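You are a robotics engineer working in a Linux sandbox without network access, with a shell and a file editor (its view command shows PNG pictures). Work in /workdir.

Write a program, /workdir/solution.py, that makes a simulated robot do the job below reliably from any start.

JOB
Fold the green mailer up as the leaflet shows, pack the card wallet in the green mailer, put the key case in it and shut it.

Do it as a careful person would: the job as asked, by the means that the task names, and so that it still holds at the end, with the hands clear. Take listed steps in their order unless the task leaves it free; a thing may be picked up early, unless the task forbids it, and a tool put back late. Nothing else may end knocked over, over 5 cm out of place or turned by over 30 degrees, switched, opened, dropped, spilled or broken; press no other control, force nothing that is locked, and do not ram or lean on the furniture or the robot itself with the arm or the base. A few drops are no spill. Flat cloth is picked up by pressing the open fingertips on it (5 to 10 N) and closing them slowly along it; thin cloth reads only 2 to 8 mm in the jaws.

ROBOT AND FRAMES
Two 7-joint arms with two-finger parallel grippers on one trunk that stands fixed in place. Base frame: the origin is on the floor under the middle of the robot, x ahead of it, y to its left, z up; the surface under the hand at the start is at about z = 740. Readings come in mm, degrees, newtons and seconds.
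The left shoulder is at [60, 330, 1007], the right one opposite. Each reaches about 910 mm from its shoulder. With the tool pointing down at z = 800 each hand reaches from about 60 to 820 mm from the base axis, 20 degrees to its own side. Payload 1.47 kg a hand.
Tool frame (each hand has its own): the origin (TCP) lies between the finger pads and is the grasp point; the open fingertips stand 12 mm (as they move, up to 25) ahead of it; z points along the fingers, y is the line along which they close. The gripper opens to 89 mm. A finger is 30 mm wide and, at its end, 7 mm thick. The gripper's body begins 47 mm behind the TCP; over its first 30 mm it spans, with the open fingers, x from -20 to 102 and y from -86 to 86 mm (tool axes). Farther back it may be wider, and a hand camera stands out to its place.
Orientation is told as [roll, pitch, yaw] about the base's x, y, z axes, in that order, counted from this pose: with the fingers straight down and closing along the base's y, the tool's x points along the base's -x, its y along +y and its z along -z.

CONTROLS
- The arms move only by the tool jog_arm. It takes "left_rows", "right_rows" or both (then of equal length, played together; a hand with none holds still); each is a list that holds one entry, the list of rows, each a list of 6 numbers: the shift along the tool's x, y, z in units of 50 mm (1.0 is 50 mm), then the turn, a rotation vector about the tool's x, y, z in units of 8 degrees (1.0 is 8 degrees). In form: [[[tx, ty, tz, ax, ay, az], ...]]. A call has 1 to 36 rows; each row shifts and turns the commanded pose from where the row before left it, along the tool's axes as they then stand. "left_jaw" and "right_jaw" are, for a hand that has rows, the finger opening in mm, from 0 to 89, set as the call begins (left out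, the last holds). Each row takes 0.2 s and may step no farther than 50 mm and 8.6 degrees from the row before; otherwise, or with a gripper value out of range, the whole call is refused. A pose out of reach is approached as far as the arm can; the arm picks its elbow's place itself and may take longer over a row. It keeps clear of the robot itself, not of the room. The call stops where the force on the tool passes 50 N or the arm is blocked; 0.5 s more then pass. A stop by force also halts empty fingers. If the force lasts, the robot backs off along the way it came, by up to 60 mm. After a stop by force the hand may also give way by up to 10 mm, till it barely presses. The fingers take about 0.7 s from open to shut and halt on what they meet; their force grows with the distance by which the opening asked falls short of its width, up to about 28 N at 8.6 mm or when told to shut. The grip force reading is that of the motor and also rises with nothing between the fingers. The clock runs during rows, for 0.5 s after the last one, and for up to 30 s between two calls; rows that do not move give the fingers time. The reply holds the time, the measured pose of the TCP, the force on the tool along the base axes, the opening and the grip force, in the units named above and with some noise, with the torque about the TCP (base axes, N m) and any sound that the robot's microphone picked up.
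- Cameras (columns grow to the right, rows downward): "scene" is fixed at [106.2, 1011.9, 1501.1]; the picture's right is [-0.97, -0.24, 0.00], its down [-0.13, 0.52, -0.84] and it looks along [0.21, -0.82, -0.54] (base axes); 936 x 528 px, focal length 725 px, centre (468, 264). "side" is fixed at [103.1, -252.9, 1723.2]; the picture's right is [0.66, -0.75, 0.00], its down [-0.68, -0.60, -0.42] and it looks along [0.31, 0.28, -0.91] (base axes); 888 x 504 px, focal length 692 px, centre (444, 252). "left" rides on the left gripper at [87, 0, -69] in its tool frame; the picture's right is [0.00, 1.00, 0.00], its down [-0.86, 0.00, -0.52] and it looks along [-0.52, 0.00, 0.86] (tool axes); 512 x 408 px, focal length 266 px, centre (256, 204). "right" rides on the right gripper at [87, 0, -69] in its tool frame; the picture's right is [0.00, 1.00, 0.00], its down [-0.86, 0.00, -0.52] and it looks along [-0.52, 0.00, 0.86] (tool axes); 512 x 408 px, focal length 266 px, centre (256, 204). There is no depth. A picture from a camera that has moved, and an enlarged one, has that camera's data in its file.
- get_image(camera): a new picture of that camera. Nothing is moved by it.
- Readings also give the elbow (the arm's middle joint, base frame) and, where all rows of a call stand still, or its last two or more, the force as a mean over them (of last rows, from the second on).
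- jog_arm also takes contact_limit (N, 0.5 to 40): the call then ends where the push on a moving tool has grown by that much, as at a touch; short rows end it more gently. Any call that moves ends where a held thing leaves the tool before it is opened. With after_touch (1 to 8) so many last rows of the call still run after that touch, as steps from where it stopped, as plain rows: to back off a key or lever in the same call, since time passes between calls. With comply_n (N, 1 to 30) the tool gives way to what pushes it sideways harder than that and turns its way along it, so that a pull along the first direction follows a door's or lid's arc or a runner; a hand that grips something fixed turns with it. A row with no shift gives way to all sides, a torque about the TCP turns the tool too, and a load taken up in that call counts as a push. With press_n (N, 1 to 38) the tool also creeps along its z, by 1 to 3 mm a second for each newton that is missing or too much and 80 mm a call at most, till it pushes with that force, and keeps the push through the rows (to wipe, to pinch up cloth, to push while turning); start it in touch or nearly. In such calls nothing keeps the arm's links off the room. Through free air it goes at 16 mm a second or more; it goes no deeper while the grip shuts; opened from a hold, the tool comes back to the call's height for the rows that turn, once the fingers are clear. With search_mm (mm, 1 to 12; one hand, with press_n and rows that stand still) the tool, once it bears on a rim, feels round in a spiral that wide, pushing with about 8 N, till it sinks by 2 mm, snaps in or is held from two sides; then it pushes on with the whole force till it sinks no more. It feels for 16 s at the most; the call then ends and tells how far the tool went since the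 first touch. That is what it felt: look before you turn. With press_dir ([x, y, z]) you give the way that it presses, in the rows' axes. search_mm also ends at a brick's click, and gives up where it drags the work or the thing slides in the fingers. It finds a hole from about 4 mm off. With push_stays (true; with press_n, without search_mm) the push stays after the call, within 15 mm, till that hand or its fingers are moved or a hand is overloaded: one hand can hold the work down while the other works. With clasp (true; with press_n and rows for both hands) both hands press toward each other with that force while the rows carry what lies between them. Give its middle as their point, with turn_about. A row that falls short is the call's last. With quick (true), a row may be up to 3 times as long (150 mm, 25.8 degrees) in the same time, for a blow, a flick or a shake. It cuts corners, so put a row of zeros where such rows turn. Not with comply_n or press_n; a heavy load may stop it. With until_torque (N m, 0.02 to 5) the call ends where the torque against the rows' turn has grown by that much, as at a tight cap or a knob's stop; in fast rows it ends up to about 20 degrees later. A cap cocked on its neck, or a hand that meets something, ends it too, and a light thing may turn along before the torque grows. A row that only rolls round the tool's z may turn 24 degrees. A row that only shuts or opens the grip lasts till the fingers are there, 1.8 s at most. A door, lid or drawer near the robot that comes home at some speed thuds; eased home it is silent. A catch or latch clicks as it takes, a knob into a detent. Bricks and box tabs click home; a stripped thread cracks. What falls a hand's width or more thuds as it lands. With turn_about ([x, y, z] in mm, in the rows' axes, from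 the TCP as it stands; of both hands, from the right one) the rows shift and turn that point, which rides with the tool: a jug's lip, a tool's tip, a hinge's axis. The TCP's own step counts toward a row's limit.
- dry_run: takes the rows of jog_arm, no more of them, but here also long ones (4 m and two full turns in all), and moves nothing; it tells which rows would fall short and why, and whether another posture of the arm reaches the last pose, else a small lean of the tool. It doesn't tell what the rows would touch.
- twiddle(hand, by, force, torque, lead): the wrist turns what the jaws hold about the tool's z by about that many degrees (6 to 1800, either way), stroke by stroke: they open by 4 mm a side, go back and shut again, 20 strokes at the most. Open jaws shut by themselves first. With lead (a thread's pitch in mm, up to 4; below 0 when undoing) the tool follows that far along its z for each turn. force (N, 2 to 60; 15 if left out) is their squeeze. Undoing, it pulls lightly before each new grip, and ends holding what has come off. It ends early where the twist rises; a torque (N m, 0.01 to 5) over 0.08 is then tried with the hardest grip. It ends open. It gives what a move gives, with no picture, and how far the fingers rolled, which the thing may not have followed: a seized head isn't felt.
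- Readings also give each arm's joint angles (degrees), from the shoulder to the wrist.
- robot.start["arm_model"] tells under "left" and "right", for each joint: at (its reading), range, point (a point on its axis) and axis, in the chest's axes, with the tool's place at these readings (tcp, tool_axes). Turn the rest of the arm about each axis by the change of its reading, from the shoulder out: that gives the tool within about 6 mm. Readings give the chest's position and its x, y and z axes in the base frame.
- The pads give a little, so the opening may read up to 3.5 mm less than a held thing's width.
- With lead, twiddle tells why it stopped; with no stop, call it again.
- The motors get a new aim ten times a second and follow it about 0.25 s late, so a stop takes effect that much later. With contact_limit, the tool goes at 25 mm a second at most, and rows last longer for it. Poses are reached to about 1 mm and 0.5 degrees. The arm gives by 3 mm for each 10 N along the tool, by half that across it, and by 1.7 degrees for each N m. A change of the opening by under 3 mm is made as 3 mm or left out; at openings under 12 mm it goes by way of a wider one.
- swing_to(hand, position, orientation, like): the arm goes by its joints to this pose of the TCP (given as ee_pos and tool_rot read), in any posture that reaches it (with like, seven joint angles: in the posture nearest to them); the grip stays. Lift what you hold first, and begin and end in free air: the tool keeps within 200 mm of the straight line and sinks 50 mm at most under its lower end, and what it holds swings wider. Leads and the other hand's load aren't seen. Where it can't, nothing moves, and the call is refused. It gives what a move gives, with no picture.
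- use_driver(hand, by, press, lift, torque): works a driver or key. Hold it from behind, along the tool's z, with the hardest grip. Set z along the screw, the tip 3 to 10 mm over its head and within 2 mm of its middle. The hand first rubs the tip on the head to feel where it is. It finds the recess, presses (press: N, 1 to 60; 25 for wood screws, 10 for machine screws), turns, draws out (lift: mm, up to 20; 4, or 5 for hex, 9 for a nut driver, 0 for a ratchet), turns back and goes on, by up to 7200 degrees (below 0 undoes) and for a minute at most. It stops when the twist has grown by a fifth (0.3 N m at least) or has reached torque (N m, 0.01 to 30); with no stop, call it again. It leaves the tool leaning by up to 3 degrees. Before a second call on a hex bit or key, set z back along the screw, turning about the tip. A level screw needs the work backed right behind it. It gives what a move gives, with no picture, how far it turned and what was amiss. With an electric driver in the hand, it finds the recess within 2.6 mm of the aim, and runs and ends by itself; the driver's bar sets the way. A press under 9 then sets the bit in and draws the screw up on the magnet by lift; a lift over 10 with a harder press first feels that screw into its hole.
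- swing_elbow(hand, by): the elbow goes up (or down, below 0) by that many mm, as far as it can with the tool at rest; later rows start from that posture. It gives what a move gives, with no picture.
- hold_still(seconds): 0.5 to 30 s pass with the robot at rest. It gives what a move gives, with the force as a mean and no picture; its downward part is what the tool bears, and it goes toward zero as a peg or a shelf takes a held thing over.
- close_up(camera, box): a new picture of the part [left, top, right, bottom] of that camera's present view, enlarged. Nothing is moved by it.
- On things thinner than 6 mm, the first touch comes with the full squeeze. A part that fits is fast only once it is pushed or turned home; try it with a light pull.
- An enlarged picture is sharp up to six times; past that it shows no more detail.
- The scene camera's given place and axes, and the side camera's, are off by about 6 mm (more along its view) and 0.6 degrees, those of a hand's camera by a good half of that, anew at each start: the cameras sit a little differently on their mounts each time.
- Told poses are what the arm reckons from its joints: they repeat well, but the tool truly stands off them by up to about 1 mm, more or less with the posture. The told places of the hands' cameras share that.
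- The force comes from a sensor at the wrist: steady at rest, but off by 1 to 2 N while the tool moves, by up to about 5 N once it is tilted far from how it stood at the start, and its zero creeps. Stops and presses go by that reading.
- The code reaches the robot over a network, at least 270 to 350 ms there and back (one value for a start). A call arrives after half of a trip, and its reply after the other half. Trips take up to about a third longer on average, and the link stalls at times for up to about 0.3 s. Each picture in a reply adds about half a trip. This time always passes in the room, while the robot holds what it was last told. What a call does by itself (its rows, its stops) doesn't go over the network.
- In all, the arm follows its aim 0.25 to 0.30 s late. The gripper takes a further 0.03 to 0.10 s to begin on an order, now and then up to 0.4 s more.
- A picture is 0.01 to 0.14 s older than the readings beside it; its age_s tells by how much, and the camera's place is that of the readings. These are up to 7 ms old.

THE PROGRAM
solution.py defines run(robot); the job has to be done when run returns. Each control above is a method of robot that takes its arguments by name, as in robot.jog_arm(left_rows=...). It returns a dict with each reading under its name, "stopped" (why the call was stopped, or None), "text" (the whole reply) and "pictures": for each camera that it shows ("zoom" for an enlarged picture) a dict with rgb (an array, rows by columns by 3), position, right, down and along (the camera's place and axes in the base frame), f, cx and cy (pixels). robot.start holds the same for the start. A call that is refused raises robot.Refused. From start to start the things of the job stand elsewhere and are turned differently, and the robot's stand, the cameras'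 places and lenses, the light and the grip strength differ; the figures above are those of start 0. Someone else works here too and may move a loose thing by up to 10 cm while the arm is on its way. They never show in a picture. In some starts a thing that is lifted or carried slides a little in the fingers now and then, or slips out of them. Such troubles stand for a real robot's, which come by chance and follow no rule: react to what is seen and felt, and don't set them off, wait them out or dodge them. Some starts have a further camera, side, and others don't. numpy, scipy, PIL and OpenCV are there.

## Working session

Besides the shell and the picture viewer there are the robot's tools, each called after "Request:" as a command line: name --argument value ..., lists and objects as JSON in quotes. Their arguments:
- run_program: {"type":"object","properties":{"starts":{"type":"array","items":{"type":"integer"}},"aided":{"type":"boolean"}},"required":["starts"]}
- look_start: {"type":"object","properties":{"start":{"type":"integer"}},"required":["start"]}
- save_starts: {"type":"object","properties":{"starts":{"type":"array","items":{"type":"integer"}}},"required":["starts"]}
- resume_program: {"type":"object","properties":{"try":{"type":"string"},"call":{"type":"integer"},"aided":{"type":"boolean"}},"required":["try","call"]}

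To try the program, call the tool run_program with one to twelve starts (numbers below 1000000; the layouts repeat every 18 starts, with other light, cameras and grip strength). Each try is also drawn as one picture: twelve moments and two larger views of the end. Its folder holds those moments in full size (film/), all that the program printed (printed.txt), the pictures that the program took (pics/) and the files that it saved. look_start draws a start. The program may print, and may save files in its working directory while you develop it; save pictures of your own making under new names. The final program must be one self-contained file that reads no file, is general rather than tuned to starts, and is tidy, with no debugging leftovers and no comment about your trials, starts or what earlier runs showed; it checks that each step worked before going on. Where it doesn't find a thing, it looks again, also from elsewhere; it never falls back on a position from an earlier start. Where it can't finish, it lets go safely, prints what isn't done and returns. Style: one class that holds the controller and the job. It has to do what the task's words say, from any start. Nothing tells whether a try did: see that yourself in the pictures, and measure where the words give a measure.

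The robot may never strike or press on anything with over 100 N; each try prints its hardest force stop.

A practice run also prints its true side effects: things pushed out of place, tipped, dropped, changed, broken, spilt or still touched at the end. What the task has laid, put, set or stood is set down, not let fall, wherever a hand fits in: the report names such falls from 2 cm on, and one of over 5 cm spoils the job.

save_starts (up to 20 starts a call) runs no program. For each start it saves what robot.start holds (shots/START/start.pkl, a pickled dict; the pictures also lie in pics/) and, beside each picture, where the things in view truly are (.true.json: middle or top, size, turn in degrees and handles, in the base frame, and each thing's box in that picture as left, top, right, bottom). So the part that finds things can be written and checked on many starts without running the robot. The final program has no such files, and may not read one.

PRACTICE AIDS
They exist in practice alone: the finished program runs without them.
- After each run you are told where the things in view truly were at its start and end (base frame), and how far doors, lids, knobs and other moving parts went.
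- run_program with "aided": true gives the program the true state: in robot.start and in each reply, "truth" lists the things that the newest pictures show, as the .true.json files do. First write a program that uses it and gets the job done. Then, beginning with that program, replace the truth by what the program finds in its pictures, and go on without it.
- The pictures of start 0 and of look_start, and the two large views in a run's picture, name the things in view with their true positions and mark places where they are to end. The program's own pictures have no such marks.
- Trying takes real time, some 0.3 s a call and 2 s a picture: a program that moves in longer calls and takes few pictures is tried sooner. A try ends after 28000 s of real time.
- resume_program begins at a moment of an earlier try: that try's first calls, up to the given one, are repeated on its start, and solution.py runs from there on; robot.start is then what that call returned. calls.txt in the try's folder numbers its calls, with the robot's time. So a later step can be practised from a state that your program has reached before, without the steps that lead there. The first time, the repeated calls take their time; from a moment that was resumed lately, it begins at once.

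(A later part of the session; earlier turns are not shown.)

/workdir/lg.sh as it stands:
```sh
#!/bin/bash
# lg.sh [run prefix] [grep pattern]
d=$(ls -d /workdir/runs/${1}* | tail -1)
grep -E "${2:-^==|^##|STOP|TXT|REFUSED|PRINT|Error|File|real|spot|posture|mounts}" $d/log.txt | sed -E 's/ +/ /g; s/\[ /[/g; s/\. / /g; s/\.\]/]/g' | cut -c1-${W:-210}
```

Request:
run_program --starts '[0,2,13,17,5]' --aided true

```text
start 0: the program ran to its end; ended at 769 s after 296 calls; force stops 0; side effects: none; picture: runs/049_start0/film.png
truly, at the start (base frame, mm): green mailer middle [333.0, -56.0, 741.0], turned -60.0 degrees; card wallet middle [410.0, 237.0, 748.0], turned 119.0 degrees; green mailer inside top [337.0, -54.0, 743.0], turned -60.0 degrees; key case middle [569.0, -315.0, 748.0], turned -119.0 degrees; green mailer left lid wing middle [426.0, 114.0, 741.0], turned to 0.0 degrees (shut 90.0, open 0.0); green mailer left back ear middle [349.0, 81.0, 741.0], turned to 0.0 degrees (shut 90.0, open 0.0); green mailer lid middle [476.0, 26.0, 741.0], turned to -0.0 degrees (shut 90.0, open 0.0); green mailer tuck flap middle [543.0, 65.0, 741.0], turned to -0.0 degrees (shut 90.0, open 0.0); green mailer right inner wall middle [425.0, -215.0, 741.0], turned to 0.0 degrees (shut 90.0, open 0.0); thread reel middle [510.0, 315.0, 764.0], turned -90.0 degrees; green mailer back wall middle [405.0, -14.0, 741.0], turned to -0.0 degrees (shut 90.0, open 0.0); green mailer right wall top middle [409.0, -188.0, 741.0], turned to 0.0 degrees (shut 90.0, open 0.0); leather jaw cover middle [415.0, 325.0, 751.0], turned -102.0 degrees; green mailer right outer wall middle [393.0, -160.0, 741.0], turned to -0.0 degrees (shut 90.0, open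 0.0); green mailer left outer wall middle [274.0, 49.0, 741.0], turned to -0.0 degrees (shut 90.0, open 0.0); green mailer left wall top middle [257.0, 77.0, 741.0], turned to 0.0 degrees (shut 90.0, open 0.0)
truly, at the end (base frame, mm): green mailer middle [337.0, -37.0, 741.0], turned -65.0 degrees; card wallet middle [410.0, 237.0, 748.0], turned 119.0 degrees; green mailer inside top [341.0, -35.0, 743.0], turned -65.0 degrees; key case middle [569.0, -315.0, 748.0], turned -119.0 degrees; green mailer left lid wing middle [387.0, 97.0, 837.0], turned to -1.1 degrees (shut 90.0, open 0.0); green mailer tuck flap middle [476.0, 27.0, 895.0], turned to 1.0 degrees (shut 90.0, open 0.0); green mailer lid middle [429.0, 5.0, 837.0], turned to -30.8 degrees (shut 90.0, open 0.0); green mailer right lid wing middle [472.0, -86.0, 837.0], turned to -1.4 degrees (shut 90.0, open 0.0); green mailer left back ear middle [334.0, 58.0, 773.0], turned to 89.0 degrees (shut 90.0, open 0.0); green mailer right front ear middle [346.0, -130.0, 770.0], turned to 89.8 degrees (shut 90.0, open 0.0); green mailer left front ear middle [272.0, 29.0, 770.0], turned to 90.0 degrees (shut 90.0, open 0.0); green mailer right back ear middle [407.0, -102.0, 773.0], turned to 87.5 degrees (shut 90.0, open 0.0); green mailer front wall middle [287.0, -60.0, 770.0], turned to 87.8 degrees (shut 90.0, open 0.0); green mailer left wall top middle [274.0, 101.0, 742.0], turned to 0.9 degrees (shut 90.0, open 0.0); green mailer left inner wall middle [260.0, 130.0, 743.0], turned to 0.9 degrees (shut 90.0, open 0.0); green mailer left outer wall middle [287.0, 72.0, 742.0], turned to 0.6 degrees (shut 90.0, open 0.0)
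truly, parts that move: green mailer left lid wing turns from 90 (shut) to 0 (open) degrees: 0 at the start, -1.1 to 11.9 on the way, -1.1 at the end; green mailer left back ear turns from 90 (shut) to 0 (open) degrees: 0 at the start, -27.4 to 150.1 on the way, 89 at the end; green mailer lid turns from 90 (shut) to 0 (open) degrees: -0 at the start, -56.8 to 45.3 on the way, -30.8 at the end; green mailer tuck flap turns from 90 (shut) to 0 (open) degrees: -0 at the start, -0 to 1.8 on the way, 1 at the end; green mailer right inner wall turns from 90 (shut) to 0 (open) degrees: 0 at the start, 0 to 0.4 on the way, 0.3 at the end; green mailer back wall turns from 90 (shut) to 0 (open) degrees: -0 at the start, -0 to 146.1 on the way, 78.5 at the end; green mailer right wall top turns from 90 (shut) to 0 (open) degrees: 0 at the start, -0.4 to 0 on the way, -0.1 at the end; green mailer right outer wall turns from 90 (shut) to 0 (open) degrees: -0 at the start, -0 to 0.2 on the way, 0 at the end
while trying to roll a side wall over: out of reach
while trying to roll a side wall over: out of reach
while trying to roll a side wall over: out of reach
while trying to roll a side wall over: out of reach
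could not roll a side wall over; not done: folding the mailer, packing the card wallet and the key case, shutting the mailer

start 2: the program ran to its end; ended at 769 s after 293 calls; force stops 0; side effects: none; picture: runs/049_start2/film.png
truly, at the start (base frame, mm): green mailer middle [367.0, 10.0, 741.0], turned -123.0 degrees; card wallet middle [290.0, 297.0, 748.0], turned -24.0 degrees; green mailer inside top [371.0, 8.0, 743.0], turned -123.0 degrees; key case middle [307.0, -258.0, 748.0], turned 104.0 degrees; green mailer right lid wing middle [452.0, -164.0, 741.0], turned to 0.0 degrees (shut 90.0, open 0.0); green mailer right back ear middle [376.0, -127.0, 741.0], turned to 0.0 degrees (shut 90.0, open 0.0); green mailer lid middle [506.0, -78.0, 741.0], turned to -0.0 degrees (shut 90.0, open 0.0); green mailer back wall middle [438.0, -35.0, 741.0], turned to -0.0 degrees (shut 90.0, open 0.0); green mailer tuck flap middle [571.0, -120.0, 741.0], turned to -0.0 degrees (shut 90.0, open 0.0); green mailer right outer wall middle [303.0, -91.0, 741.0], turned to -0.0 degrees (shut 90.0, open 0.0); green mailer left front ear middle [359.0, 148.0, 741.0], turned to -0.0 degrees (shut 90.0, open 0.0); green mailer right wall top middle [285.0, -118.0, 741.0], turned to 0.0 degrees (shut 90.0, open 0.0); green mailer left outer wall middle [432.0, 111.0, 741.0], turned to -0.0 degrees (shut 90.0, open 0.0); green mailer right inner wall middle [268.0, -145.0, 741.0], turned to 0.0 degrees (shut 90.0, open 0.0); green mailer left wall top middle [450.0, 138.0, 741.0], turned to 0.0 degrees (shut 90.0, open 0.0); green mailer left inner wall middle [467.0, 165.0, 741.0], turned to 0.0 degrees (shut 90.0, open 0.0)
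truly, at the end (base frame, mm): green mailer middle [372.0, 23.0, 741.0], turned -128.0 degrees; card wallet middle [290.0, 297.0, 748.0], turned -24.0 degrees; green mailer inside top [375.0, 21.0, 743.0], turned -128.0 degrees; key case middle [307.0, -258.0, 748.0], turned 104.0 degrees; green mailer tuck flap middle [471.0, -56.0, 908.0], turned to 1.0 degrees (shut 90.0, open 0.0); green mailer right lid wing middle [377.0, -109.0, 843.0], turned to -5.1 degrees (shut 90.0, open 0.0); green mailer lid middle [438.0, -29.0, 843.0], turned to -32.1 degrees (shut 90.0, open 0.0); green mailer left wall top middle [426.0, 92.0, 800.0], turned to 88.2 degrees (shut 90.0, open 0.0); green mailer left lid wing middle [501.0, 49.0, 844.0], turned to -0.0 degrees (shut 90.0, open 0.0); green mailer right back ear middle [341.0, -65.0, 770.0], turned to 88.7 degrees (shut 90.0, open 0.0); green mailer left front ear middle [402.0, 111.0, 769.0], turned to 89.5 degrees (shut 90.0, open 0.0); green mailer right front ear middle [294.0, -26.0, 769.0], turned to 90.3 degrees (shut 90.0, open 0.0); green mailer left inner wall middle [424.0, 89.0, 771.0], turned to 91.1 degrees (shut 90.0, open 0.0); green mailer left outer wall middle [428.0, 95.0, 771.0], turned to 89.5 degrees (shut 90.0, open 0.0); green mailer front wall middle [329.0, 57.0, 770.0], turned to 90.0 degrees (shut 90.0, open 0.0); green mailer back wall middle [415.0, -11.0, 771.0], turned to 88.4 degrees (shut 90.0, open 0.0)
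truly, parts that move: green mailer right lid wing turns from 90 (shut) to 0 (open) degrees: 0 at the start, -5.2 to 14.5 on the way, -5.1 at the end; green mailer right back ear turns from 90 (shut) to 0 (open) degrees: 0 at the start, -29.6 to 150.5 on the way, 88.7 at the end; green mailer lid turns from 90 (shut) to 0 (open) degrees: -0 at the start, -59.5 to 43.9 on the way, -32.1 at the end; green mailer back wall turns from 90 (shut) to 0 (open) degrees: -0 at the start, -0 to 147.3 on the way, 88.4 at the end; green mailer tuck flap turns from 90 (shut) to 0 (open) degrees: -0 at the start, -0 to 1.8 on the way, 1 at the end; green mailer right outer wall turns from 90 (shut) to 0 (open) degrees: -0 at the start, -0 to 0.9 on the way, 0.6 at the end; green mailer left front ear turns from 90 (shut) to 0 (open) degrees: -0 at the start, -23.8 to 149.8 on the way, 89.5 at the end; green mailer right wall top turns from 90 (shut) to 0 (open) degrees: 0 at the start, 0 to 1.2 on the way, 1.2 at the end
while trying to roll a side wall over: out of reach
while trying to roll a side wall over: out of reach
while trying to roll a side wall over: out of reach
while trying to roll a side wall over: out of reach
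could not roll a side wall over; not done: folding the mailer, packing the card wallet and the key case, shutting the mailer

start 13: the program ran to its end; ended at 464 s after 173 calls; force stops 3, the hardest at 56 N; side effects: none; picture: runs/049_start13/film.png
truly, at the start (base frame, mm): green mailer middle [447.0, 29.0, 741.0], turned -90.0 degrees; card wallet middle [654.0, 285.0, 748.0], turned 105.0 degrees; green mailer inside top [451.0, 29.0, 743.0], turned -90.0 degrees; key case middle [582.0, -198.0, 748.0], turned -7.0 degrees; thread reel middle [610.0, 415.0, 764.0], turned -90.0 degrees; green mailer right inner wall middle [449.0, -155.0, 741.0], turned to 0.0 degrees (shut 90.0, open 0.0); leather jaw cover middle [515.0, 425.0, 751.0], turned -102.0 degrees; green mailer right back ear middle [530.0, -81.0, 741.0], turned to 0.0 degrees (shut 90.0, open 0.0); green mailer right wall top middle [449.0, -123.0, 741.0], turned to 0.0 degrees (shut 90.0, open 0.0); green mailer right lid wing middle [613.0, -70.0, 741.0], turned to 0.0 degrees (shut 90.0, open 0.0); thread reel middle [610.0, 490.0, 764.0], turned -90.0 degrees; green mailer right outer wall middle [448.0, -91.0, 741.0], turned to -0.0 degrees (shut 90.0, open 0.0); leather jaw cover middle [515.0, 490.0, 751.0], turned -82.0 degrees; pin knob middle [430.0, 428.0, 749.0], turned 90.0 degrees; green mailer left inner wall middle [446.0, 213.0, 741.0], turned to 0.0 degrees (shut 90.0, open 0.0); pin knob middle [430.0, 490.0, 749.0], turned 90.0 degrees
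truly, at the end (base frame, mm): green mailer middle [368.0, 41.0, 741.0], turned -93.0 degrees; card wallet middle [654.0, 285.0, 748.0], turned 105.0 degrees; green mailer inside top [372.0, 41.0, 743.0], turned -93.0 degrees; key case middle [582.0, -198.0, 748.0], turned -7.0 degrees; green mailer right lid wing middle [482.0, -65.0, 789.0], turned to 0.6 degrees (shut 90.0, open 0.0); green mailer left lid wing middle [490.0, 136.0, 789.0], turned to 0.6 degrees (shut 90.0, open 0.0); green mailer right back ear middle [427.0, -72.0, 768.0], turned to -10.8 degrees (shut 90.0, open 0.0); green mailer left back ear middle [437.0, 149.0, 768.0], turned to -10.8 degrees (shut 90.0, open 0.0); green mailer left front ear middle [313.0, 154.0, 769.0], turned to -12.3 degrees (shut 90.0, open 0.0); green mailer right front ear middle [303.0, -67.0, 769.0], turned to -12.3 degrees (shut 90.0, open 0.0); green mailer left wall top middle [375.0, 193.0, 742.0], turned to 0.0 degrees (shut 90.0, open 0.0); green mailer left outer wall middle [374.0, 161.0, 742.0], turned to 0.2 degrees (shut 90.0, open 0.0); green mailer right wall top middle [362.0, -111.0, 742.0], turned to -0.3 degrees (shut 90.0, open 0.0); green mailer right outer wall middle [363.0, -79.0, 742.0], turned to 0.1 degrees (shut 90.0, open 0.0); green mailer left inner wall middle [377.0, 225.0, 742.0], turned to -0.0 degrees (shut 90.0, open 0.0); green mailer right inner wall middle [360.0, -143.0, 742.0], turned to 0.3 degrees (shut 90.0, open 0.0)
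truly, parts that move: green mailer right inner wall turns from 90 (shut) to 0 (open) degrees: 0 at the start, 0 to 0.4 on the way, 0.3 at the end; green mailer right back ear turns from 90 (shut) to 0 (open) degrees: 0 at the start, -23.2 to 0.1 on the way, -10.8 at the end; green mailer right wall top turns from 90 (shut) to 0 (open) degrees: 0 at the start, -0.3 to 0 on the way, -0.3 at the end; green mailer right lid wing turns from 90 (shut) to 0 (open) degrees: 0 at the start, -0.3 to 13.9 on the way, 0.6 at the end; green mailer right outer wall turns from 90 (shut) to 0 (open) degrees: -0 at the start, -0 to 0.1 on the way, 0.1 at the end; green mailer left inner wall turns from 90 (shut) to 0 (open) degrees: 0 at the start, 0 to 0 on the way, -0 at the end; green mailer left lid wing turns from 90 (shut) to 0 (open) degrees: 0 at the start, 0 to 9.9 on the way, 0.6 at the end; green mailer left back ear turns from 90 (shut) to 0 (open) degrees: 0 at the start, -23.2 to 0.1 on the way, -10.8 at the end
while trying to fold the back wall: stopped in row 5 (right hand): the force on the tool passed its limit at 55 N (the readings are from after the stop); the commanded pose is now the measured one
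while trying to fold the back wall: stopped in row 7 (right hand): the force on the tool passed its limit at 52 N (the readings are from after the stop); the commanded pose is now the measured one
while trying to fold the back wall: stopped in row 6 (right hand): the force on the tool passed its limit at 56 N (the readings are from after the stop); the commanded pose is now the measured one
could not fold the back wall; not done: folding the mailer, packing the card wallet and the key case, shutting the mailer

start 17: the program ran to its end; ended at 168 s after 65 calls; force stops 0; side effects: none; picture: runs/049_start17/film.png
truly, at the start (base frame, mm): green mailer middle [478.0, 4.0, 741.0], turned -53.0 degrees; card wallet middle [590.0, 270.0, 748.0], turned 20.0 degrees; green mailer inside top [481.0, 7.0, 743.0], turned -53.0 degrees; key case middle [545.0, -246.0, 748.0], turned 28.0 degrees; green mailer right front ear middle [480.0, -134.0, 741.0], turned to -0.0 degrees (shut 90.0, open 0.0); green mailer right outer wall middle [550.0, -92.0, 741.0], turned to -0.0 degrees (shut 90.0, open 0.0); green mailer right wall top middle [570.0, -117.0, 741.0], turned to 0.0 degrees (shut 90.0, open 0.0); green mailer left back ear middle [476.0, 142.0, 741.0], turned to 0.0 degrees (shut 90.0, open 0.0); green mailer front wall middle [412.0, -46.0, 741.0], turned to 0.0 degrees (shut 90.0, open 0.0); green mailer left wall top middle [386.0, 126.0, 741.0], turned to 0.0 degrees (shut 90.0, open 0.0); green mailer left inner wall middle [367.0, 151.0, 741.0], turned to 0.0 degrees (shut 90.0, open 0.0); green mailer right inner wall middle [589.0, -143.0, 741.0], turned to 0.0 degrees (shut 90.0, open 0.0); green mailer left outer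 wall middle [405.0, 100.0, 741.0], turned to -0.0 degrees (shut 90.0, open 0.0); green mailer left lid wing middle [549.0, 184.0, 741.0], turned to 0.0 degrees (shut 90.0, open 0.0); green mailer right back ear middle [610.0, -35.0, 741.0], turned to 0.0 degrees (shut 90.0, open 0.0); green mailer left front ear middle [346.0, 44.0, 741.0], turned to -0.0 degrees (shut 90.0, open 0.0)
truly, at the end (base frame, mm): green mailer middle [473.0, 8.0, 742.0], turned -53.0 degrees; card wallet middle [369.0, 150.0, 751.0], turned 126.0 degrees; green mailer inside top [476.0, 11.0, 743.0], turned -53.0 degrees; key case middle [545.0, -246.0, 748.0], turned 28.0 degrees; green mailer right front ear middle [490.0, -116.0, 769.0], turned to -13.2 degrees (shut 90.0, open 0.0); green mailer left front ear middle [358.0, 61.0, 769.0], turned to -13.2 degrees (shut 90.0, open 0.0); green mailer left inner wall middle [363.0, 156.0, 741.0], turned to 0.0 degrees (shut 90.0, open 0.0); green mailer left wall top middle [382.0, 131.0, 741.0], turned to -0.0 degrees (shut 90.0, open 0.0); green mailer front wall middle [429.0, -25.0, 770.0], turned to 87.1 degrees (shut 90.0, open 0.0); green mailer left outer wall middle [401.0, 105.0, 742.0], turned to -0.0 degrees (shut 90.0, open 0.0); green mailer left back ear middle [472.0, 146.0, 742.0], turned to 0.0 degrees (shut 90.0, open 0.0); green mailer right outer wall middle [545.0, -88.0, 742.0], turned to 0.0 degrees (shut 90.0, open 0.0); green mailer right wall top middle [564.0, -114.0, 742.0], turned to -0.0 degrees (shut 90.0, open 0.0); green mailer right inner wall middle [583.0, -139.0, 742.0], turned to -0.0 degrees (shut 90.0, open 0.0); green mailer left lid wing middle [545.0, 188.0, 742.0], turned to 0.0 degrees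 (shut 90.0, open 0.0); green mailer back wall middle [540.0, 58.0, 742.0], turned to 0.0 degrees (shut 90.0, open 0.0)
truly, parts that move: green mailer right front ear turns from 90 (shut) to 0 (open) degrees: -0 at the start, -27.6 to -0 on the way, -13.2 at the end; green mailer right outer wall turns from 90 (shut) to 0 (open) degrees: -0 at the start, -0 to 0.1 on the way, 0 at the end; green mailer right wall top turns from 90 (shut) to 0 (open) degrees: 0 at the start, 0 to 0 on the way, -0 at the end; green mailer left back ear turns from 90 (shut) to 0 (open) degrees: 0 at the start, 0 to 0 on the way, 0 at the end; green mailer front wall turns from 90 (shut) to 0 (open) degrees: 0 at the start, 0 to 146.2 on the way, 87.1 at the end; green mailer left wall top turns from 90 (shut) to 0 (open) degrees: 0 at the start, 0 to 0 on the way, -0 at the end; green mailer left inner wall turns from 90 (shut) to 0 (open) degrees: 0 at the start, 0 to 0 on the way, 0 at the end; green mailer right inner wall turns from 90 (shut) to 0 (open) degrees: 0 at the start, 0 to 0 on the way, -0 at the end
it found no way there; nothing moved; not done: folding the mailer, packing the card wallet and the key case, shutting the mailer

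start 5: the program ran to its end; ended at 521 s after 184 calls; force stops 0; side effects: none; picture: runs/049_start5/film.png
truly, at the start (base frame, mm): green mailer middle [435.0, 107.0, 741.0], turned -69.0 degrees; card wallet middle [518.0, 353.0, 748.0], turned -97.0 degrees; green mailer inside top [439.0, 109.0, 743.0], turned -69.0 degrees; key case middle [485.0, -150.0, 748.0], turned -65.0 degrees; green mailer right inner wall middle [500.0, -65.0, 741.0], turned to 0.0 degrees (shut 90.0, open 0.0); green mailer right wall top middle [489.0, -35.0, 741.0], turned to 0.0 degrees (shut 90.0, open 0.0); green mailer right front ear middle [398.0, -26.0, 741.0], turned to -0.0 degrees (shut 90.0, open 0.0); green mailer right outer wall middle [477.0, -5.0, 741.0], turned to -0.0 degrees (shut 90.0, open 0.0); leather jaw cover middle [515.0, 425.0, 751.0], turned -102.0 degrees; pin knob middle [430.0, 428.0, 749.0], turned 90.0 degrees; green mailer left back ear middle [472.0, 240.0, 741.0], turned to 0.0 degrees (shut 90.0, open 0.0); green mailer left inner wall middle [369.0, 279.0, 741.0], turned to 0.0 degrees (shut 90.0, open 0.0); green mailer left wall top middle [381.0, 250.0, 741.0], turned to 0.0 degrees (shut 90.0, open 0.0); green mailer right back ear middle [551.0, 32.0, 741.0], turned to 0.0 degrees (shut 90.0, open 0.0); thread reel middle [610.0, 415.0, 764.0], turned -90.0 degrees; green mailer left lid wing middle [553.0, 260.0, 741.0], turned to 0.0 degrees (shut 90.0, open 0.0)
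truly, at the end (base frame, mm): green mailer middle [429.0, 97.0, 741.0], turned -69.0 degrees; card wallet middle [592.0, 349.0, 748.0], turned -98.0 degrees; green mailer inside top [433.0, 99.0, 743.0], turned -69.0 degrees; key case middle [485.0, -150.0, 748.0], turned -65.0 degrees; green mailer left lid wing middle [527.0, 242.0, 794.0], turned to 1.3 degrees (shut 90.0, open 0.0); green mailer right front ear middle [412.0, -27.0, 769.0], turned to -11.4 degrees (shut 90.0, open 0.0); green mailer left back ear middle [459.0, 227.0, 761.0], turned to -6.7 degrees (shut 90.0, open 0.0); green mailer left front ear middle [334.0, 179.0, 769.0], turned to -11.4 degrees (shut 90.0, open 0.0); green mailer front wall middle [377.0, 78.0, 770.0], turned to 86.4 degrees (shut 90.0, open 0.0); green mailer left wall top middle [375.0, 240.0, 742.0], turned to -0.0 degrees (shut 90.0, open 0.0); green mailer left outer wall middle [387.0, 210.0, 742.0], turned to 0.0 degrees (shut 90.0, open 0.0); green mailer left inner wall middle [364.0, 270.0, 742.0], turned to -0.0 degrees (shut 90.0, open 0.0); green mailer lid middle [562.0, 148.0, 793.0], turned to -44.2 degrees (shut 90.0, open 0.0); green mailer right outer wall middle [472.0, -15.0, 742.0], turned to 0.0 degrees (shut 90.0, open 0.0); green mailer right wall top middle [484.0, -45.0, 742.0], turned to -0.2 degrees (shut 90.0, open 0.0); green mailer back wall middle [497.0, 123.0, 764.0], turned to 51.3 degrees (shut 90.0, open 0.0)
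truly, parts that move: green mailer right inner wall turns from 90 (shut) to 0 (open) degrees: 0 at the start, 0 to 0.3 on the way, 0.2 at the end; green mailer right wall top turns from 90 (shut) to 0 (open) degrees: 0 at the start, -0.3 to 0 on the way, -0.2 at the end; green mailer right front ear turns from 90 (shut) to 0 (open) degrees: -0 at the start, -24.8 to -0 on the way, -11.4 at the end; green mailer right outer wall turns from 90 (shut) to 0 (open) degrees: -0 at the start, -0 to 0.1 on the way, 0 at the end; green mailer left back ear turns from 90 (shut) to 0 (open) degrees: 0 at the start, -22.8 to 0 on the way, -6.7 at the end; green mailer left inner wall turns from 90 (shut) to 0 (open) degrees: 0 at the start, 0 to 0 on the way, -0 at the end; green mailer left wall top turns from 90 (shut) to 0 (open) degrees: 0 at the start, 0 to 0 on the way, -0 at the end; green mailer right back ear turns from 90 (shut) to 0 (open) degrees: 0 at the start, -22.8 to 0 on the way, -6.7 at the end
could not fold the back wall; not done: folding the mailer, packing the card wallet and the key case, shutting the mailer
```

```bash
cd /workdir
for k in 13 5; do echo "--- $k"; W=170 ./lg.sh 049_start$k '^==|^##|STOP|REFUSED|real' | tail -n +9; done
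```

```text
--- 13
== look @83: [446 36.8 -0.5] err[0 0.8 -0.5] F87 B29 L23/21 T2/-0 lfe-14/-12 rfe-13 share0.69
## sweep_back ([-1, 1],)
94 jog_a t243 l[143.9 5.6 208 ]F[-0 0 -0]w0 r[-5.4 -166.9 58.9]F[-0 -0 1]w68 STOP stopped in row 2 (right hand): the held thing left the tool; the commanded pose is now t
== look @100: [445.1 35.9 -0.6] err[-0.9 0.9 -0.6] F87 B67 L24 lfe-14/-12 rfe-13 share0.78
## crease_back ([-1, 1],)
== look @121: [443.9 38.6 -0.8] err[-0.1 0.6 -0.8] F87 B82 L-25 lfe-14/-12 lbe-11 rfe-13 rbe-11 share0.74
## crease_back ([-1, 1],)
131 jog_a t353 r[22.8 7.9 48.4]F[-0 3 8]w0 STOP stopped in row 5 (right hand): the force on the tool passed its limit at 55 N (the reading | rbe-11 rw6 lw6 lbe-11 L-137 B
== look @137: [442.7 37.9 -0.7] err[-0.3 0.9 -0.7] F87 B79 L-84 T4/1 lfe-14/-12 lbe-12 rfe-13 rbe-12 share0.75
## crease_back ([-1, 1],)
147 jog_a t397 r[41.3 9.5 46.6]F[3 -0 3]w0 STOP stopped in row 7 (right hand): the force on the tool passed its limit at 52 N (the reading | rbe-9 rw4 lw4 lbe-9 L-136 B11
== look @155: [406.5 40 -1.4] err[-0.5 1 -0.4] F87 B79 L-88 lfe-14/-12 lbe-13/-9 rfe-13 rbe-12/-9 share0.88
## crease_back ([-1, 1],)
165 jog_a t447 r[46.5 8.9 46.3]F[3 -1 4]w0 STOP stopped in row 6 (right hand): the force on the tool passed its limit at 56 N (the reading | rw8 lw8 L-137 B124 box[-6 0]-
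== look @173: [367.7 41.7 -2.8] err[-0.3 0.7 0.2] F87 B79 L-89 lfe-14/-12 lbe-15/-11 rfe-13 rbe-13/-11 share0.91
real 491 from 13:32:56
--- 5
== look @83: [435 110 20.1] err[0 0 0.1] F86 B29 L23 T-3/-0 lfe-10 rfe-11 share0.85
## sweep_back ([1, -1],)
94 jog_a t252 l[153.8 7.8 216.4]F[-1 -1 -1]w0 r[-6.4 -166.5 64.5]F[-1 -0 -0]w70 STOP stopped in row 3 (right hand): the held thing left the tool; the commanded pose is no
== look @100: [434.5 109.5 19.9] err[0.5 0.5 -0.1] F87 B65 L27 lfe-10 rfe-11 share0.90
## crease_back ([1, -1],)
== look @121: [433.6 106.8 20.1] err[0.6 -0.2 0.1] F87 B81 L-25 lfe-10 lbe-12/-10 rfe-11 rbe-13/-10 share0.87
## crease_back ([1, -1],)
== look @142: [432.3 103.7 20.2] err[0.3 -0.3 -0.8] F86 B54 L-43 lfe-10 lbe-9/-7 rfe-11 rbe-10/-7 share0.89
## crease_back ([1, -1],)
== look @163: [431.1 100.1 20.4] err[0.1 0.1 -0.6] F87 B53 L-43 T-2/1 lfe-10 lbe-8/-7 rfe-11 rbe-9/-7 share0.89
## crease_back ([1, -1],)
== look @184: [429.6 97.2 20.5] err[0.6 0.2 -0.5] F86 B52 L-44 T-3/1 lfe-10 lbe-8 rfe-11 rbe-9/-7 share0.88
real 560 from 13:32:56
```

```bash
cd /workdir && sed -n '/^10[1-9] /,/^== look @121/p' runs/049_start13/log.txt | sed -E 's/ +/ /g; s/\[ /[/g; s/\. / /g; s/\.\]/]/g' | cut -c1-150; for k in 0 2; do echo "--- $k"; W=200 ./lg.sh 049_start$k '^==|^##|REFUSED|reach' | sed -n '12,28p' | sed -E 's/^(.{30}).*TXT/\1/'; done;  W=330 ./lg.sh 049_start17 . | tail -n 14
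```

```text
101 swing t260 l[-21.9 -155.6 277.4]F[0 -0 -0]w0 |
102 swing t265 r[133.3 158.4 282.3]F[-0 0 1]w68 |
103 jog_a t267 l[-20.6 8.9 176.3]F[0 -0 -0]w0 |
104 jog_a t269 l[-20 9.9 15 ]F[0 -0 -0]w0 |
105 jog_a t270 l[-20.5 10 6.8]F[-1 -1 2]w0 |
106 jog_a t273 l[-20.4 9.7 6.1]F[-1 -3 32]w0 |
107 jog_a t275 r[147.5 11.2 227.4]F[-0 0 1]w0 |
108 jog_a t279 r[147 9.9 42.1]F[-0 0 1]w0 |
109 jog_a t284 r[37.4 9.4 32.8]F[9 1 7]w0 | L-34 B131
110 jog_a t287 r[29.7 9.7 24.8]F[8 3 18]w0 | rbe-19 lbe-19 L-54 B144
111 jog_a t288 r[29.4 9.4 24.3]F[5 2 14]w0 | rbe-22 lbe-22
112 jog_a t290 r[29.5 9.4 24.3]F[4 1 14]w0 |
113 hold_ t303 |
114 jog_a t305 r[86.1 9.2 41.8]F[-0 1 0]w0 | rbe-10 lbe-10 L-25 B103
115 jog_a t308 r[175.8 10.4 240.6]F[0 0 0]w0 | B82
116 jog_a t311 l[-24.3 -156 263.6]F[0 0 -0]w0 r[159.9 163.3 274.9]F[-0 0 0]w0 |
117 swing t313 l[-32.6 -137.2 293.2]F[0 -0 -1]w0 |
118 swing t318 r[-28.5 137.2 293.3]F[0 0 1]w0 |
119 hold_ t319 |
120 close t0 |
121 close t0 |
== look @121: [443.9 38.6 -0.8] err[-0.1 0.6 -0.8] F87 B82 L-25 lfe-14/-12 lbe-11 rfe-13 rbe-11 share0.74
--- 0
## raise_back ([1],)
== look @118: [335 -41.4 27.1] err[-1 1.6 -0.9] F88 B32/30 L19/21 T-6/-0 lfe-12/-13 rfe-12 share0.77
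## sweep_back ([1, -1],)
== look @135: [334.6 -41.5 27 ] err[-1.4 1.5 -1 ] F88 B68 L23 lfe-12/-13 rfe-12 share0.71
## crease_back ([1, -1],)
== look @156: [333.9 -43.2 27 ] err[-1.1 0.8 -1 ] F88 B83 L-27 lfe-12/-13 lbe-14 rfe-12 rbe-19/-13 share0.80
## fold_ear ([-1], [-1])
== look @173: [332.8 -41.2 27 ] err[-1.2 0.8 -1 ] F81 B82 L-26 lfe-12/-13 lbe-14 rfe93 rbe-19/-13 share0.83
## fold_ear ([-1], [1])
== look @190: [332.4 -38.4 27.3] err[-1.6 1.6 -0.7] F80 B76 L-32 T19/1 lfe-12/-13 lbe-14 rfe93 rbe85/87 share0.79
## fold_ear ([1], [-1])
== look @207: [331.3 -39.4 27.2] err[-1.7 1.6 -0.8] F78 B76 L-34 T11/1 lfe88/90 lbe-14 rfe93 rbe85/87 share0.80
## fold_ear ([1], [1])
== look @224: [330.1 -40.5 27 ] err[-0.9 1.5 -1 ] F78 B75 L-33 T2 lfe88/90 lbe89 rfe93 rbe85/87 share0.78
## roll_side ([1],)
235 jog_a t640 l[-8.4 234.9 51 left hand out of reach, approached as far as the arm can: row 3 (row 3: the arm would meet the robot's body; short by 14.0 
PRINT while trying to roll a side wall over: out of reach
--- 2
## crease_back ([-1, 1],)
== look @123: [364.9 18.1 -33.6] err[0.9 0.1 -0.6] F86 B85/83 L-30/-27 lfe-11 lbe-19/-14 rfe-11 rbe-16/-14 share0.86
## fold_ear ([-1], [-1])
== look @140: [362.6 19.6 -33.3] err[0.6 0.6 -0.3] F78 B84 L-30/-28 lfe-11 lbe-19/-14 rfe91 rbe-16/-14 share0.82
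## fold_ear ([-1], [1])
== look @157: [362.2 20.2 -33.1] err[0.2 0.2 -0.1] F78 B75 L-37/-34 T8/1 lfe-11 lbe-19/-14 rfe91 rbe89 rw0/-5 share0.78
## fold_ear ([1], [-1])
== look @174: [361 19.2 -33.2] err[0 0.2 -0.2] F78 B75 L-38/-34 T10/1 lfe88 lbe-19/-14 rfe91 rbe89 rw0/-5 share0.81
## fold_ear ([1], [1])
== look @191: [359.9 17.7 -33.2] err[0.9 0.7 -0.2] F78 B75 L-38/-34 T10/1 lfe88 lbe89 rfe91 rbe89 rw0/-5 share0.81
## roll_side ([1],)
== look @222: [361.1 18.6 -33.6] err[0.1 0.6 -0.6] F72/90 B88 L-40/-34 T9/1 lfe88 lbe89 lo90 lt43/79 li74/100 rfe91 rbe89 rw0/-5 share0.63
## click_side ([1],)
== look @233: [361.2 18.9 -33.6] err[0.2 -0.1 -0.6] F72/90 B88 L-39/-34 T11/1 lfe88 lbe89 lo90 lt43/89 li74/91 rfe91 rbe89 rw0/-5 share0.67
## roll_side ([-1],)
241 jog_a t651 l[-0.9 -88.8 29 right hand out of reach, approached as far as the arm can: row 3 (row 3: the arm would meet the robot's body; short by 
PRINT while trying to roll a side wall over: out of reach
56 jog_a t145 l[250.4 138.5 7.6]F[0 0 2]w53 |
57 jog_a t153 l[55.8 214.4 79.3]F[0 -0 -0]w53 |
58 jog_a t156 l[-0.5 214.3 79.6]F[0 0 -0]w53 |
59 close t0 |
== glance @59: [473.1 9.9 36.5] err[0.1 1.9 -0.5] F87 lfe-12 rfe-14 share0.87
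60 jog_a t159 l[0.1 174.6 31.1]F[0 -0 -0]w53 |
61 jog_a t162 l[0.2 174.3 10.5]F[0 -0 0]w53 STOP stopped in row 13 (left hand): the force on the tool changed by as much as was asked; the |
62 jog_a t164 l[0.2 174.1 14.1]F[0 0 0]w64 |
63 jog_a t166 l[-0.1 175.1 81.3]F[0 -0 0]w64 |
64 jog_a t168 l[12.1 190.7 280.4]F[0 0 0]w64 |
65 swing_to REFUSED it found no way there; nothing moved {'hand': 'left', 'position': [450.9891692737834, 160.32307999301088, 1050.3034623648025], 'orientation': [-21.85883753784222, 19.774401415861803, -19.85281726274358], 'like': [142.05955655195498, -87.5337519411493, -53.99374957545521, 91.4544686030979, -50.604976964882724,
== look @65: [473.1 9.9 36.5] err[0.1 1.9 -0.5] F87 lfe-12 rfe-14 share0.87
PRINT it found no way there; nothing moved; not done: folding the mailer, packing the card wallet and the key case, shutting the mailer
real 163 from 13:32:55
```

```bash
cd /workdir && W=420 ./lg.sh 049_start0 . | sed -n '/^== look @46/,/^== look @118/p' | grep -E "^==|^##|lift|spot|STOP|F\[.*\|.*L" | cut -c1-130 | head -20;  grep -h "out of reach" runs/049_start0/log.txt runs/049_start2/log.txt | grep TXT | sed 's/.*TXT//' | cut -c1-260 | sed -n '1p;5p'; sed -n '/^22[5-9] /,/^235 /p' runs/049_start0/log.txt | cut -c1-110;  grep -E "posture" runs/049_start0/log.txt | tail -3; grep -E "^real" runs/049*/log.txt; grep -E "spot card" runs/049_start5/log.txt | cut -c1-150
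```

```text
 left hand out of reach, approached as far as the arm can: row 3 (row 3: the arm would meet the robot's body; short by 14.0 mm and 0.0 degrees) |
 right hand out of reach, approached as far as the arm can: row 3 (row 3: the arm would meet the robot's body; short by 14.0 mm and 0.0 degrees) |
225 swing t619 r[ -36.4 -160.6  275.4]F[0. 1. 0.]w0 |
226 swing t623 l[ -7.5 233.2 277.9]F[0. 0. 0.]w0 |
227 jog_a t625 r[  0.4 -87.4 176.3]F[0. 2. 1.]w44 |
228 jog_a t627 r[  0.8 -87.3  20.6]F[-0.  1.  0.]w44 |
229 jog_a t629 r[  0.8 -87.6  20.2]F[-0.  1.  0.]w3 | rfe90 rbe90
230 jog_a t632 r[  1.1 -87.3   6.5]F[-3.  0. 10.]w3 | B90 F92
231 jog_a t633 r[  1.1 -87.8   7.4]F[-0.  1.  0.]w3 | box[ 3. -1.]-0
232 jog_a t635 r[  1.1 -87.9   6.9]F[-0.  1.  0.]w14 | B83 rbe87 F88 box[ 3. -1.]-0
233 jog_a t637 r[  1.  -87.8   7.2]F[-0.  1.  0.]w3 | rbe90
234 jog_a t639 l[ -8.1 234.6  79.5]F[1. 0. 1.]w0 |
235 jog_a t640 l[ -8.4 234.9  51.4]F[0. 0. 0.]w0 r[  0.7 -87.7  30.3]F[ 0.  1. -0.]w3 TXT left hand out of rea
   posture left 36 [   8.5  -47.3    6.7  143.9 -153.8  -63.7   32.7]
   posture left 28 [  10.5  -46.     4.8  143.3 -155.1  -63.    32.6]
   posture left 19 [  12.1  -44.4    2.7  142.7 -156.3  -62.4   31.4]
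runs/049_start0/log.txt:real 806 from 13:33:04
runs/049_start13/log.txt:real 491 from 13:32:56
runs/049_start17/log.txt:real 163 from 13:32:55
runs/049_start2/log.txt:real 793 from 13:32:56
runs/049_start5/log.txt:real 560 from 13:32:56
   spot card wallet left [520.2 353.1 748. ] (array([2.2, 0.1, 0. ]), np.float32(-0.1))
```

View /workdir/runs/049_start0/film.png

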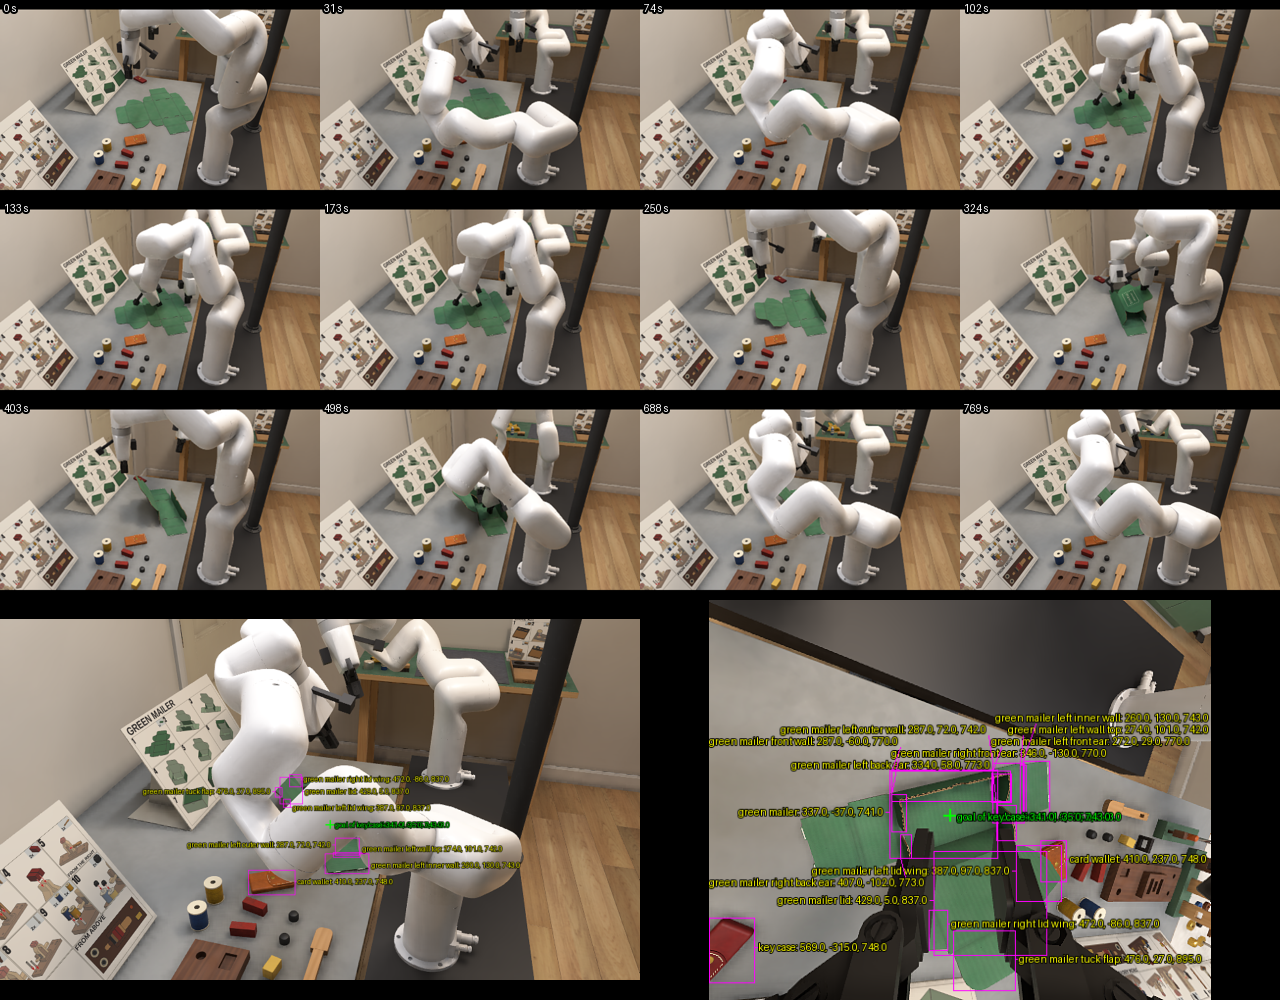

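```bash
cd /workdir
W=150 ./lg.sh 049_start0 . | sed -n '/^## lift_front/,/^## raise_back/p' | grep -E "^==|^##|STOP|\| .*[FLB]-?[0-9]" | head -24; W=150 ./lg.sh 049_start0 . | sed -n '/^## lift_front/,/^== look/p' | head -16 | tail -9
```

```text
## lift_front ({1: 'left', -1: 'right'},)
== look @27: [333.7 -50.6 28.3] err[-1.3 0.4 -0.7] F5/0 B3/0 L-4/-0 share0.76
## lift_front ({1: 'left', -1: 'right'},)
37 jog_a t102 r[-33.8 -28.5 40.9]F[0 1 -0]w0 | F4 box[7 -2]1
== look @44: [335.1 -46.5 27.7] err[-1.9 0.5 -1.3] F8/4 B3/0 L-4/-0 share0.78
## lift_front ({1: 'left', -1: 'right'},)
54 jog_a t144 r[-84.6 -30.1 40.4]F[-6 1 3]w0 | F66 box[9 -3]0
55 jog_a t146 r[-138.8 -29.9 60.1]F[0 1 0]w0 | F31 box[9 -3]0
== look @61: [336.9 -42.2 27 ] err[-2.1 0.8 -1 ] F31 B2/0 L-3/-0 share0.81
## crease_front ({1: 'left', -1: 'right'},)
71 jog_a t184 r[-40.8 -28.3 37.7]F[-3 2 2]w0 | F128
72 jog_a t188 r[-9.8 -28 35.2]F[-4 1 10]w0 | rfe-26 lfe-26 F146
74 jog_a t204 r[-74.8 -29.2 90 ]F[0 1 0]w0 | rfe-14 lfe-14 F88
== look @80: [335.3 -40 27 ] err[-1.7 1 -1 ] F88 lfe-12/-14 rfe-12 share0.74
## lift_lid ([1],)
94 jog_a t245 l[187.8 108.8 67.6]F[7 3 4]w0 | lw12 L41 B2
95 jog_a t246 l[225.3 114.3 69.7]F[0 0 0]w0 | lw0 L13 B0
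== look @101: [335.6 -41.4 27.1] err[-1.4 0.6 -0.9] F88 L12 T-5/-0 lfe-12/-13 rfe-12 share0.78
## raise_back ([1],)
17 jog_a t44 l[27.9 -30.4 8.6]F[0 5 33]w0 |
18 jog_a t47 r[-129.9 -30.1 0.2]F[-4 0 7]w0 |
19 jog_a t50 r[-125.1 -29.7 0.7]F[-13 -3 13]w0 |
20 jog_a t58 r[-21.7 -30.7 40.1]F[0 1 -0]w0 | box[8 -1]1
21 jog_a t60 r[-136.5 -30.1 59.9]F[-0 1 0]w0 | box[8 -1]1
22 jog_a t63 l[105.8 111.1 264.2]F[0 -0 -0]w0 r[-169.5 -90.7 275.1]F[0 0 -0]w0 | box[5 1]0
23 swing t67 l[40.9 140.2 289.9]F[-0 0 -0]w0 | box[5 1]0
24 swing t69 r[-92.4 -99.9 295.5]F[-1 1 -0]w0 | box[5 1]0
25 hold_ t70 | box[5 1]0
```

```bash
cd /workdir && for k in 0 2 13 17 5; do echo "--- $k"; W=120 ./lg.sh 049_start$k . | sed -n '/^## lift_front/,/^## crease_front/p' | grep -E "^[0-9]+ jog_a t[0-9]+ [lr]\[-1[23][0-9.]* [-0-9.]* -?[01]|^[0-9]+ jog_a t[0-9]+ [lr]\[-[0-9.]* [-0-9.]* [34][0-9]" ; done; grep -E "^[0-9]+ (lean|lift|low) " runs/036_start*/log.txt | cut -c1-150 | head -12
```

```text
--- 0
18 jog_a t47 r[-129.9 -30.1 0.2]F[-4 0 7]w0 |
19 jog_a t50 r[-125.1 -29.7 0.7]F[-13 -3 13]w0 |
20 jog_a t58 r[-21.7 -30.7 40.1]F[0 1 -0]w0 | box[8 -1]1
35 jog_a t91 r[-128.9 -28.2 0.2]F[-1 1 2]w0 |
36 jog_a t94 r[-125.2 -28.4 0.7]F[-13 -3 9]w0 |
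37 jog_a t102 r[-33.8 -28.5 40.9]F[0 1 -0]w0 | F4 box[7 -2]1
52 jog_a t133 r[-129.6 -30.2 0.6]F[-2 0 4]w0 |
53 jog_a t136 r[-124.9 -30 0.6]F[-13 -3 10]w0 |
54 jog_a t144 r[-84.6 -30.1 40.4]F[-6 1 3]w0 | F66 box[9 -3]0
--- 2
18 jog_a t45 r[-126.5 -28.9 0.1]F[-0 -0 0]w0 |
19 jog_a t48 r[-122.6 -28.7 0.5]F[-13 -0 0]w0 | box[4 -0]1
20 jog_a t56 r[-100.7 -28.6 45 ]F[-13 -3 9]w0 | F50 box[5 1]1
--- 13
18 jog_a t42 r[-128.4 -29.4 0 ]F[-0 -0 0]w0 |
19 jog_a t45 r[-122 -28.2 0 ]F[-13 -1 4]w0 | box[5 0]-0
20 jog_a t53 r[-98.2 -28.4 44.7]F[-14 -3 9]w0 | F50 box[9 0]1
--- 17
18 jog_a t44 r[-129.7 -29.1 0.2]F[-1 -0 2]w0 |
19 jog_a t46 r[-126.5 -28.8 0.3]F[-15 -1 8]w0 |
20 jog_a t55 r[-105.5 -28.7 41.7]F[-14 -1 7]w0 | F45 box[5 -1]-0
--- 5
18 jog_a t44 r[-128.9 -29.7 0.1]F[-0 -0 2]w0 |
19 jog_a t46 r[-124.4 -28.1 0.4]F[-13 -3 6]w0 |
20 jog_a t54 r[-101.8 -28 42.1]F[-14 -3 8]w0 | F45 box[8 1]0
runs/036_start16/log.txt:9 low t=21 | r [-128.7  -29.2   24.4] F[ 0.   0.  -0.1] w0 || 
runs/036_start16/log.txt:10 lean t=24 | r [-123.9  -29.1   24.6] F[-13.5  -1.8   5. ] w0 ||  box[ 2.2 -0.4 -0.5]0
runs/036_start16/log.txt:11 lift t=32 | r [-103.   -29.5   67.8] F[-14.2  -3.3   8.6] w0 || F48 box[ 5.1  0.3 -0.5]1
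runs/036_start3/log.txt:9 low t=21 | r [-127.5  -30.2   24.1] F[-2.9 -0.1  4.4] w0 || 
runs/036_start3/log.txt:10 lean t=24 | r [-127.   -30.3   24.2] F[-14.9   1.9  10.8] w0 || 
runs/036_start3/log.txt:11 lift t=32 | r [-105.6  -32.3   63.4] F[-15.3  -2.7   7.2] w0 || F42 box[ 6.3 -0.4 -0.5]0
runs/036_start31/log.txt:9 low t=21 | r [-129.8  -28.7   24.3] F[-3.3 -0.3  4.7] w0 || 
runs/036_start31/log.txt:10 lean t=24 | r [-125.9  -29.    24.2] F[-13.4  -1.9   8. ] w0 || 
runs/036_start31/log.txt:11 lift t=32 | r [-105.8  -30.1   64. ] F[-14.9  -3.7   7. ] w0 || F43 box[ 5.   0.  -0.5]1
runs/036_start49/log.txt:9 low t=26 | r [-128.1  -29.7   24.7] F[-0.7 -0.4  1. ] w0 || 
runs/036_start49/log.txt:10 lean t=29 | r [-125.1  -28.5   24.8] F[-13.8  -1.9   7.4] w0 || 
runs/036_start49/log.txt:11 lift t=37 | r [-103.3  -29.3   66.4] F[-14.3  -4.    8.1] w0 || F46 box[ 6.   0.  -0.5]1
```

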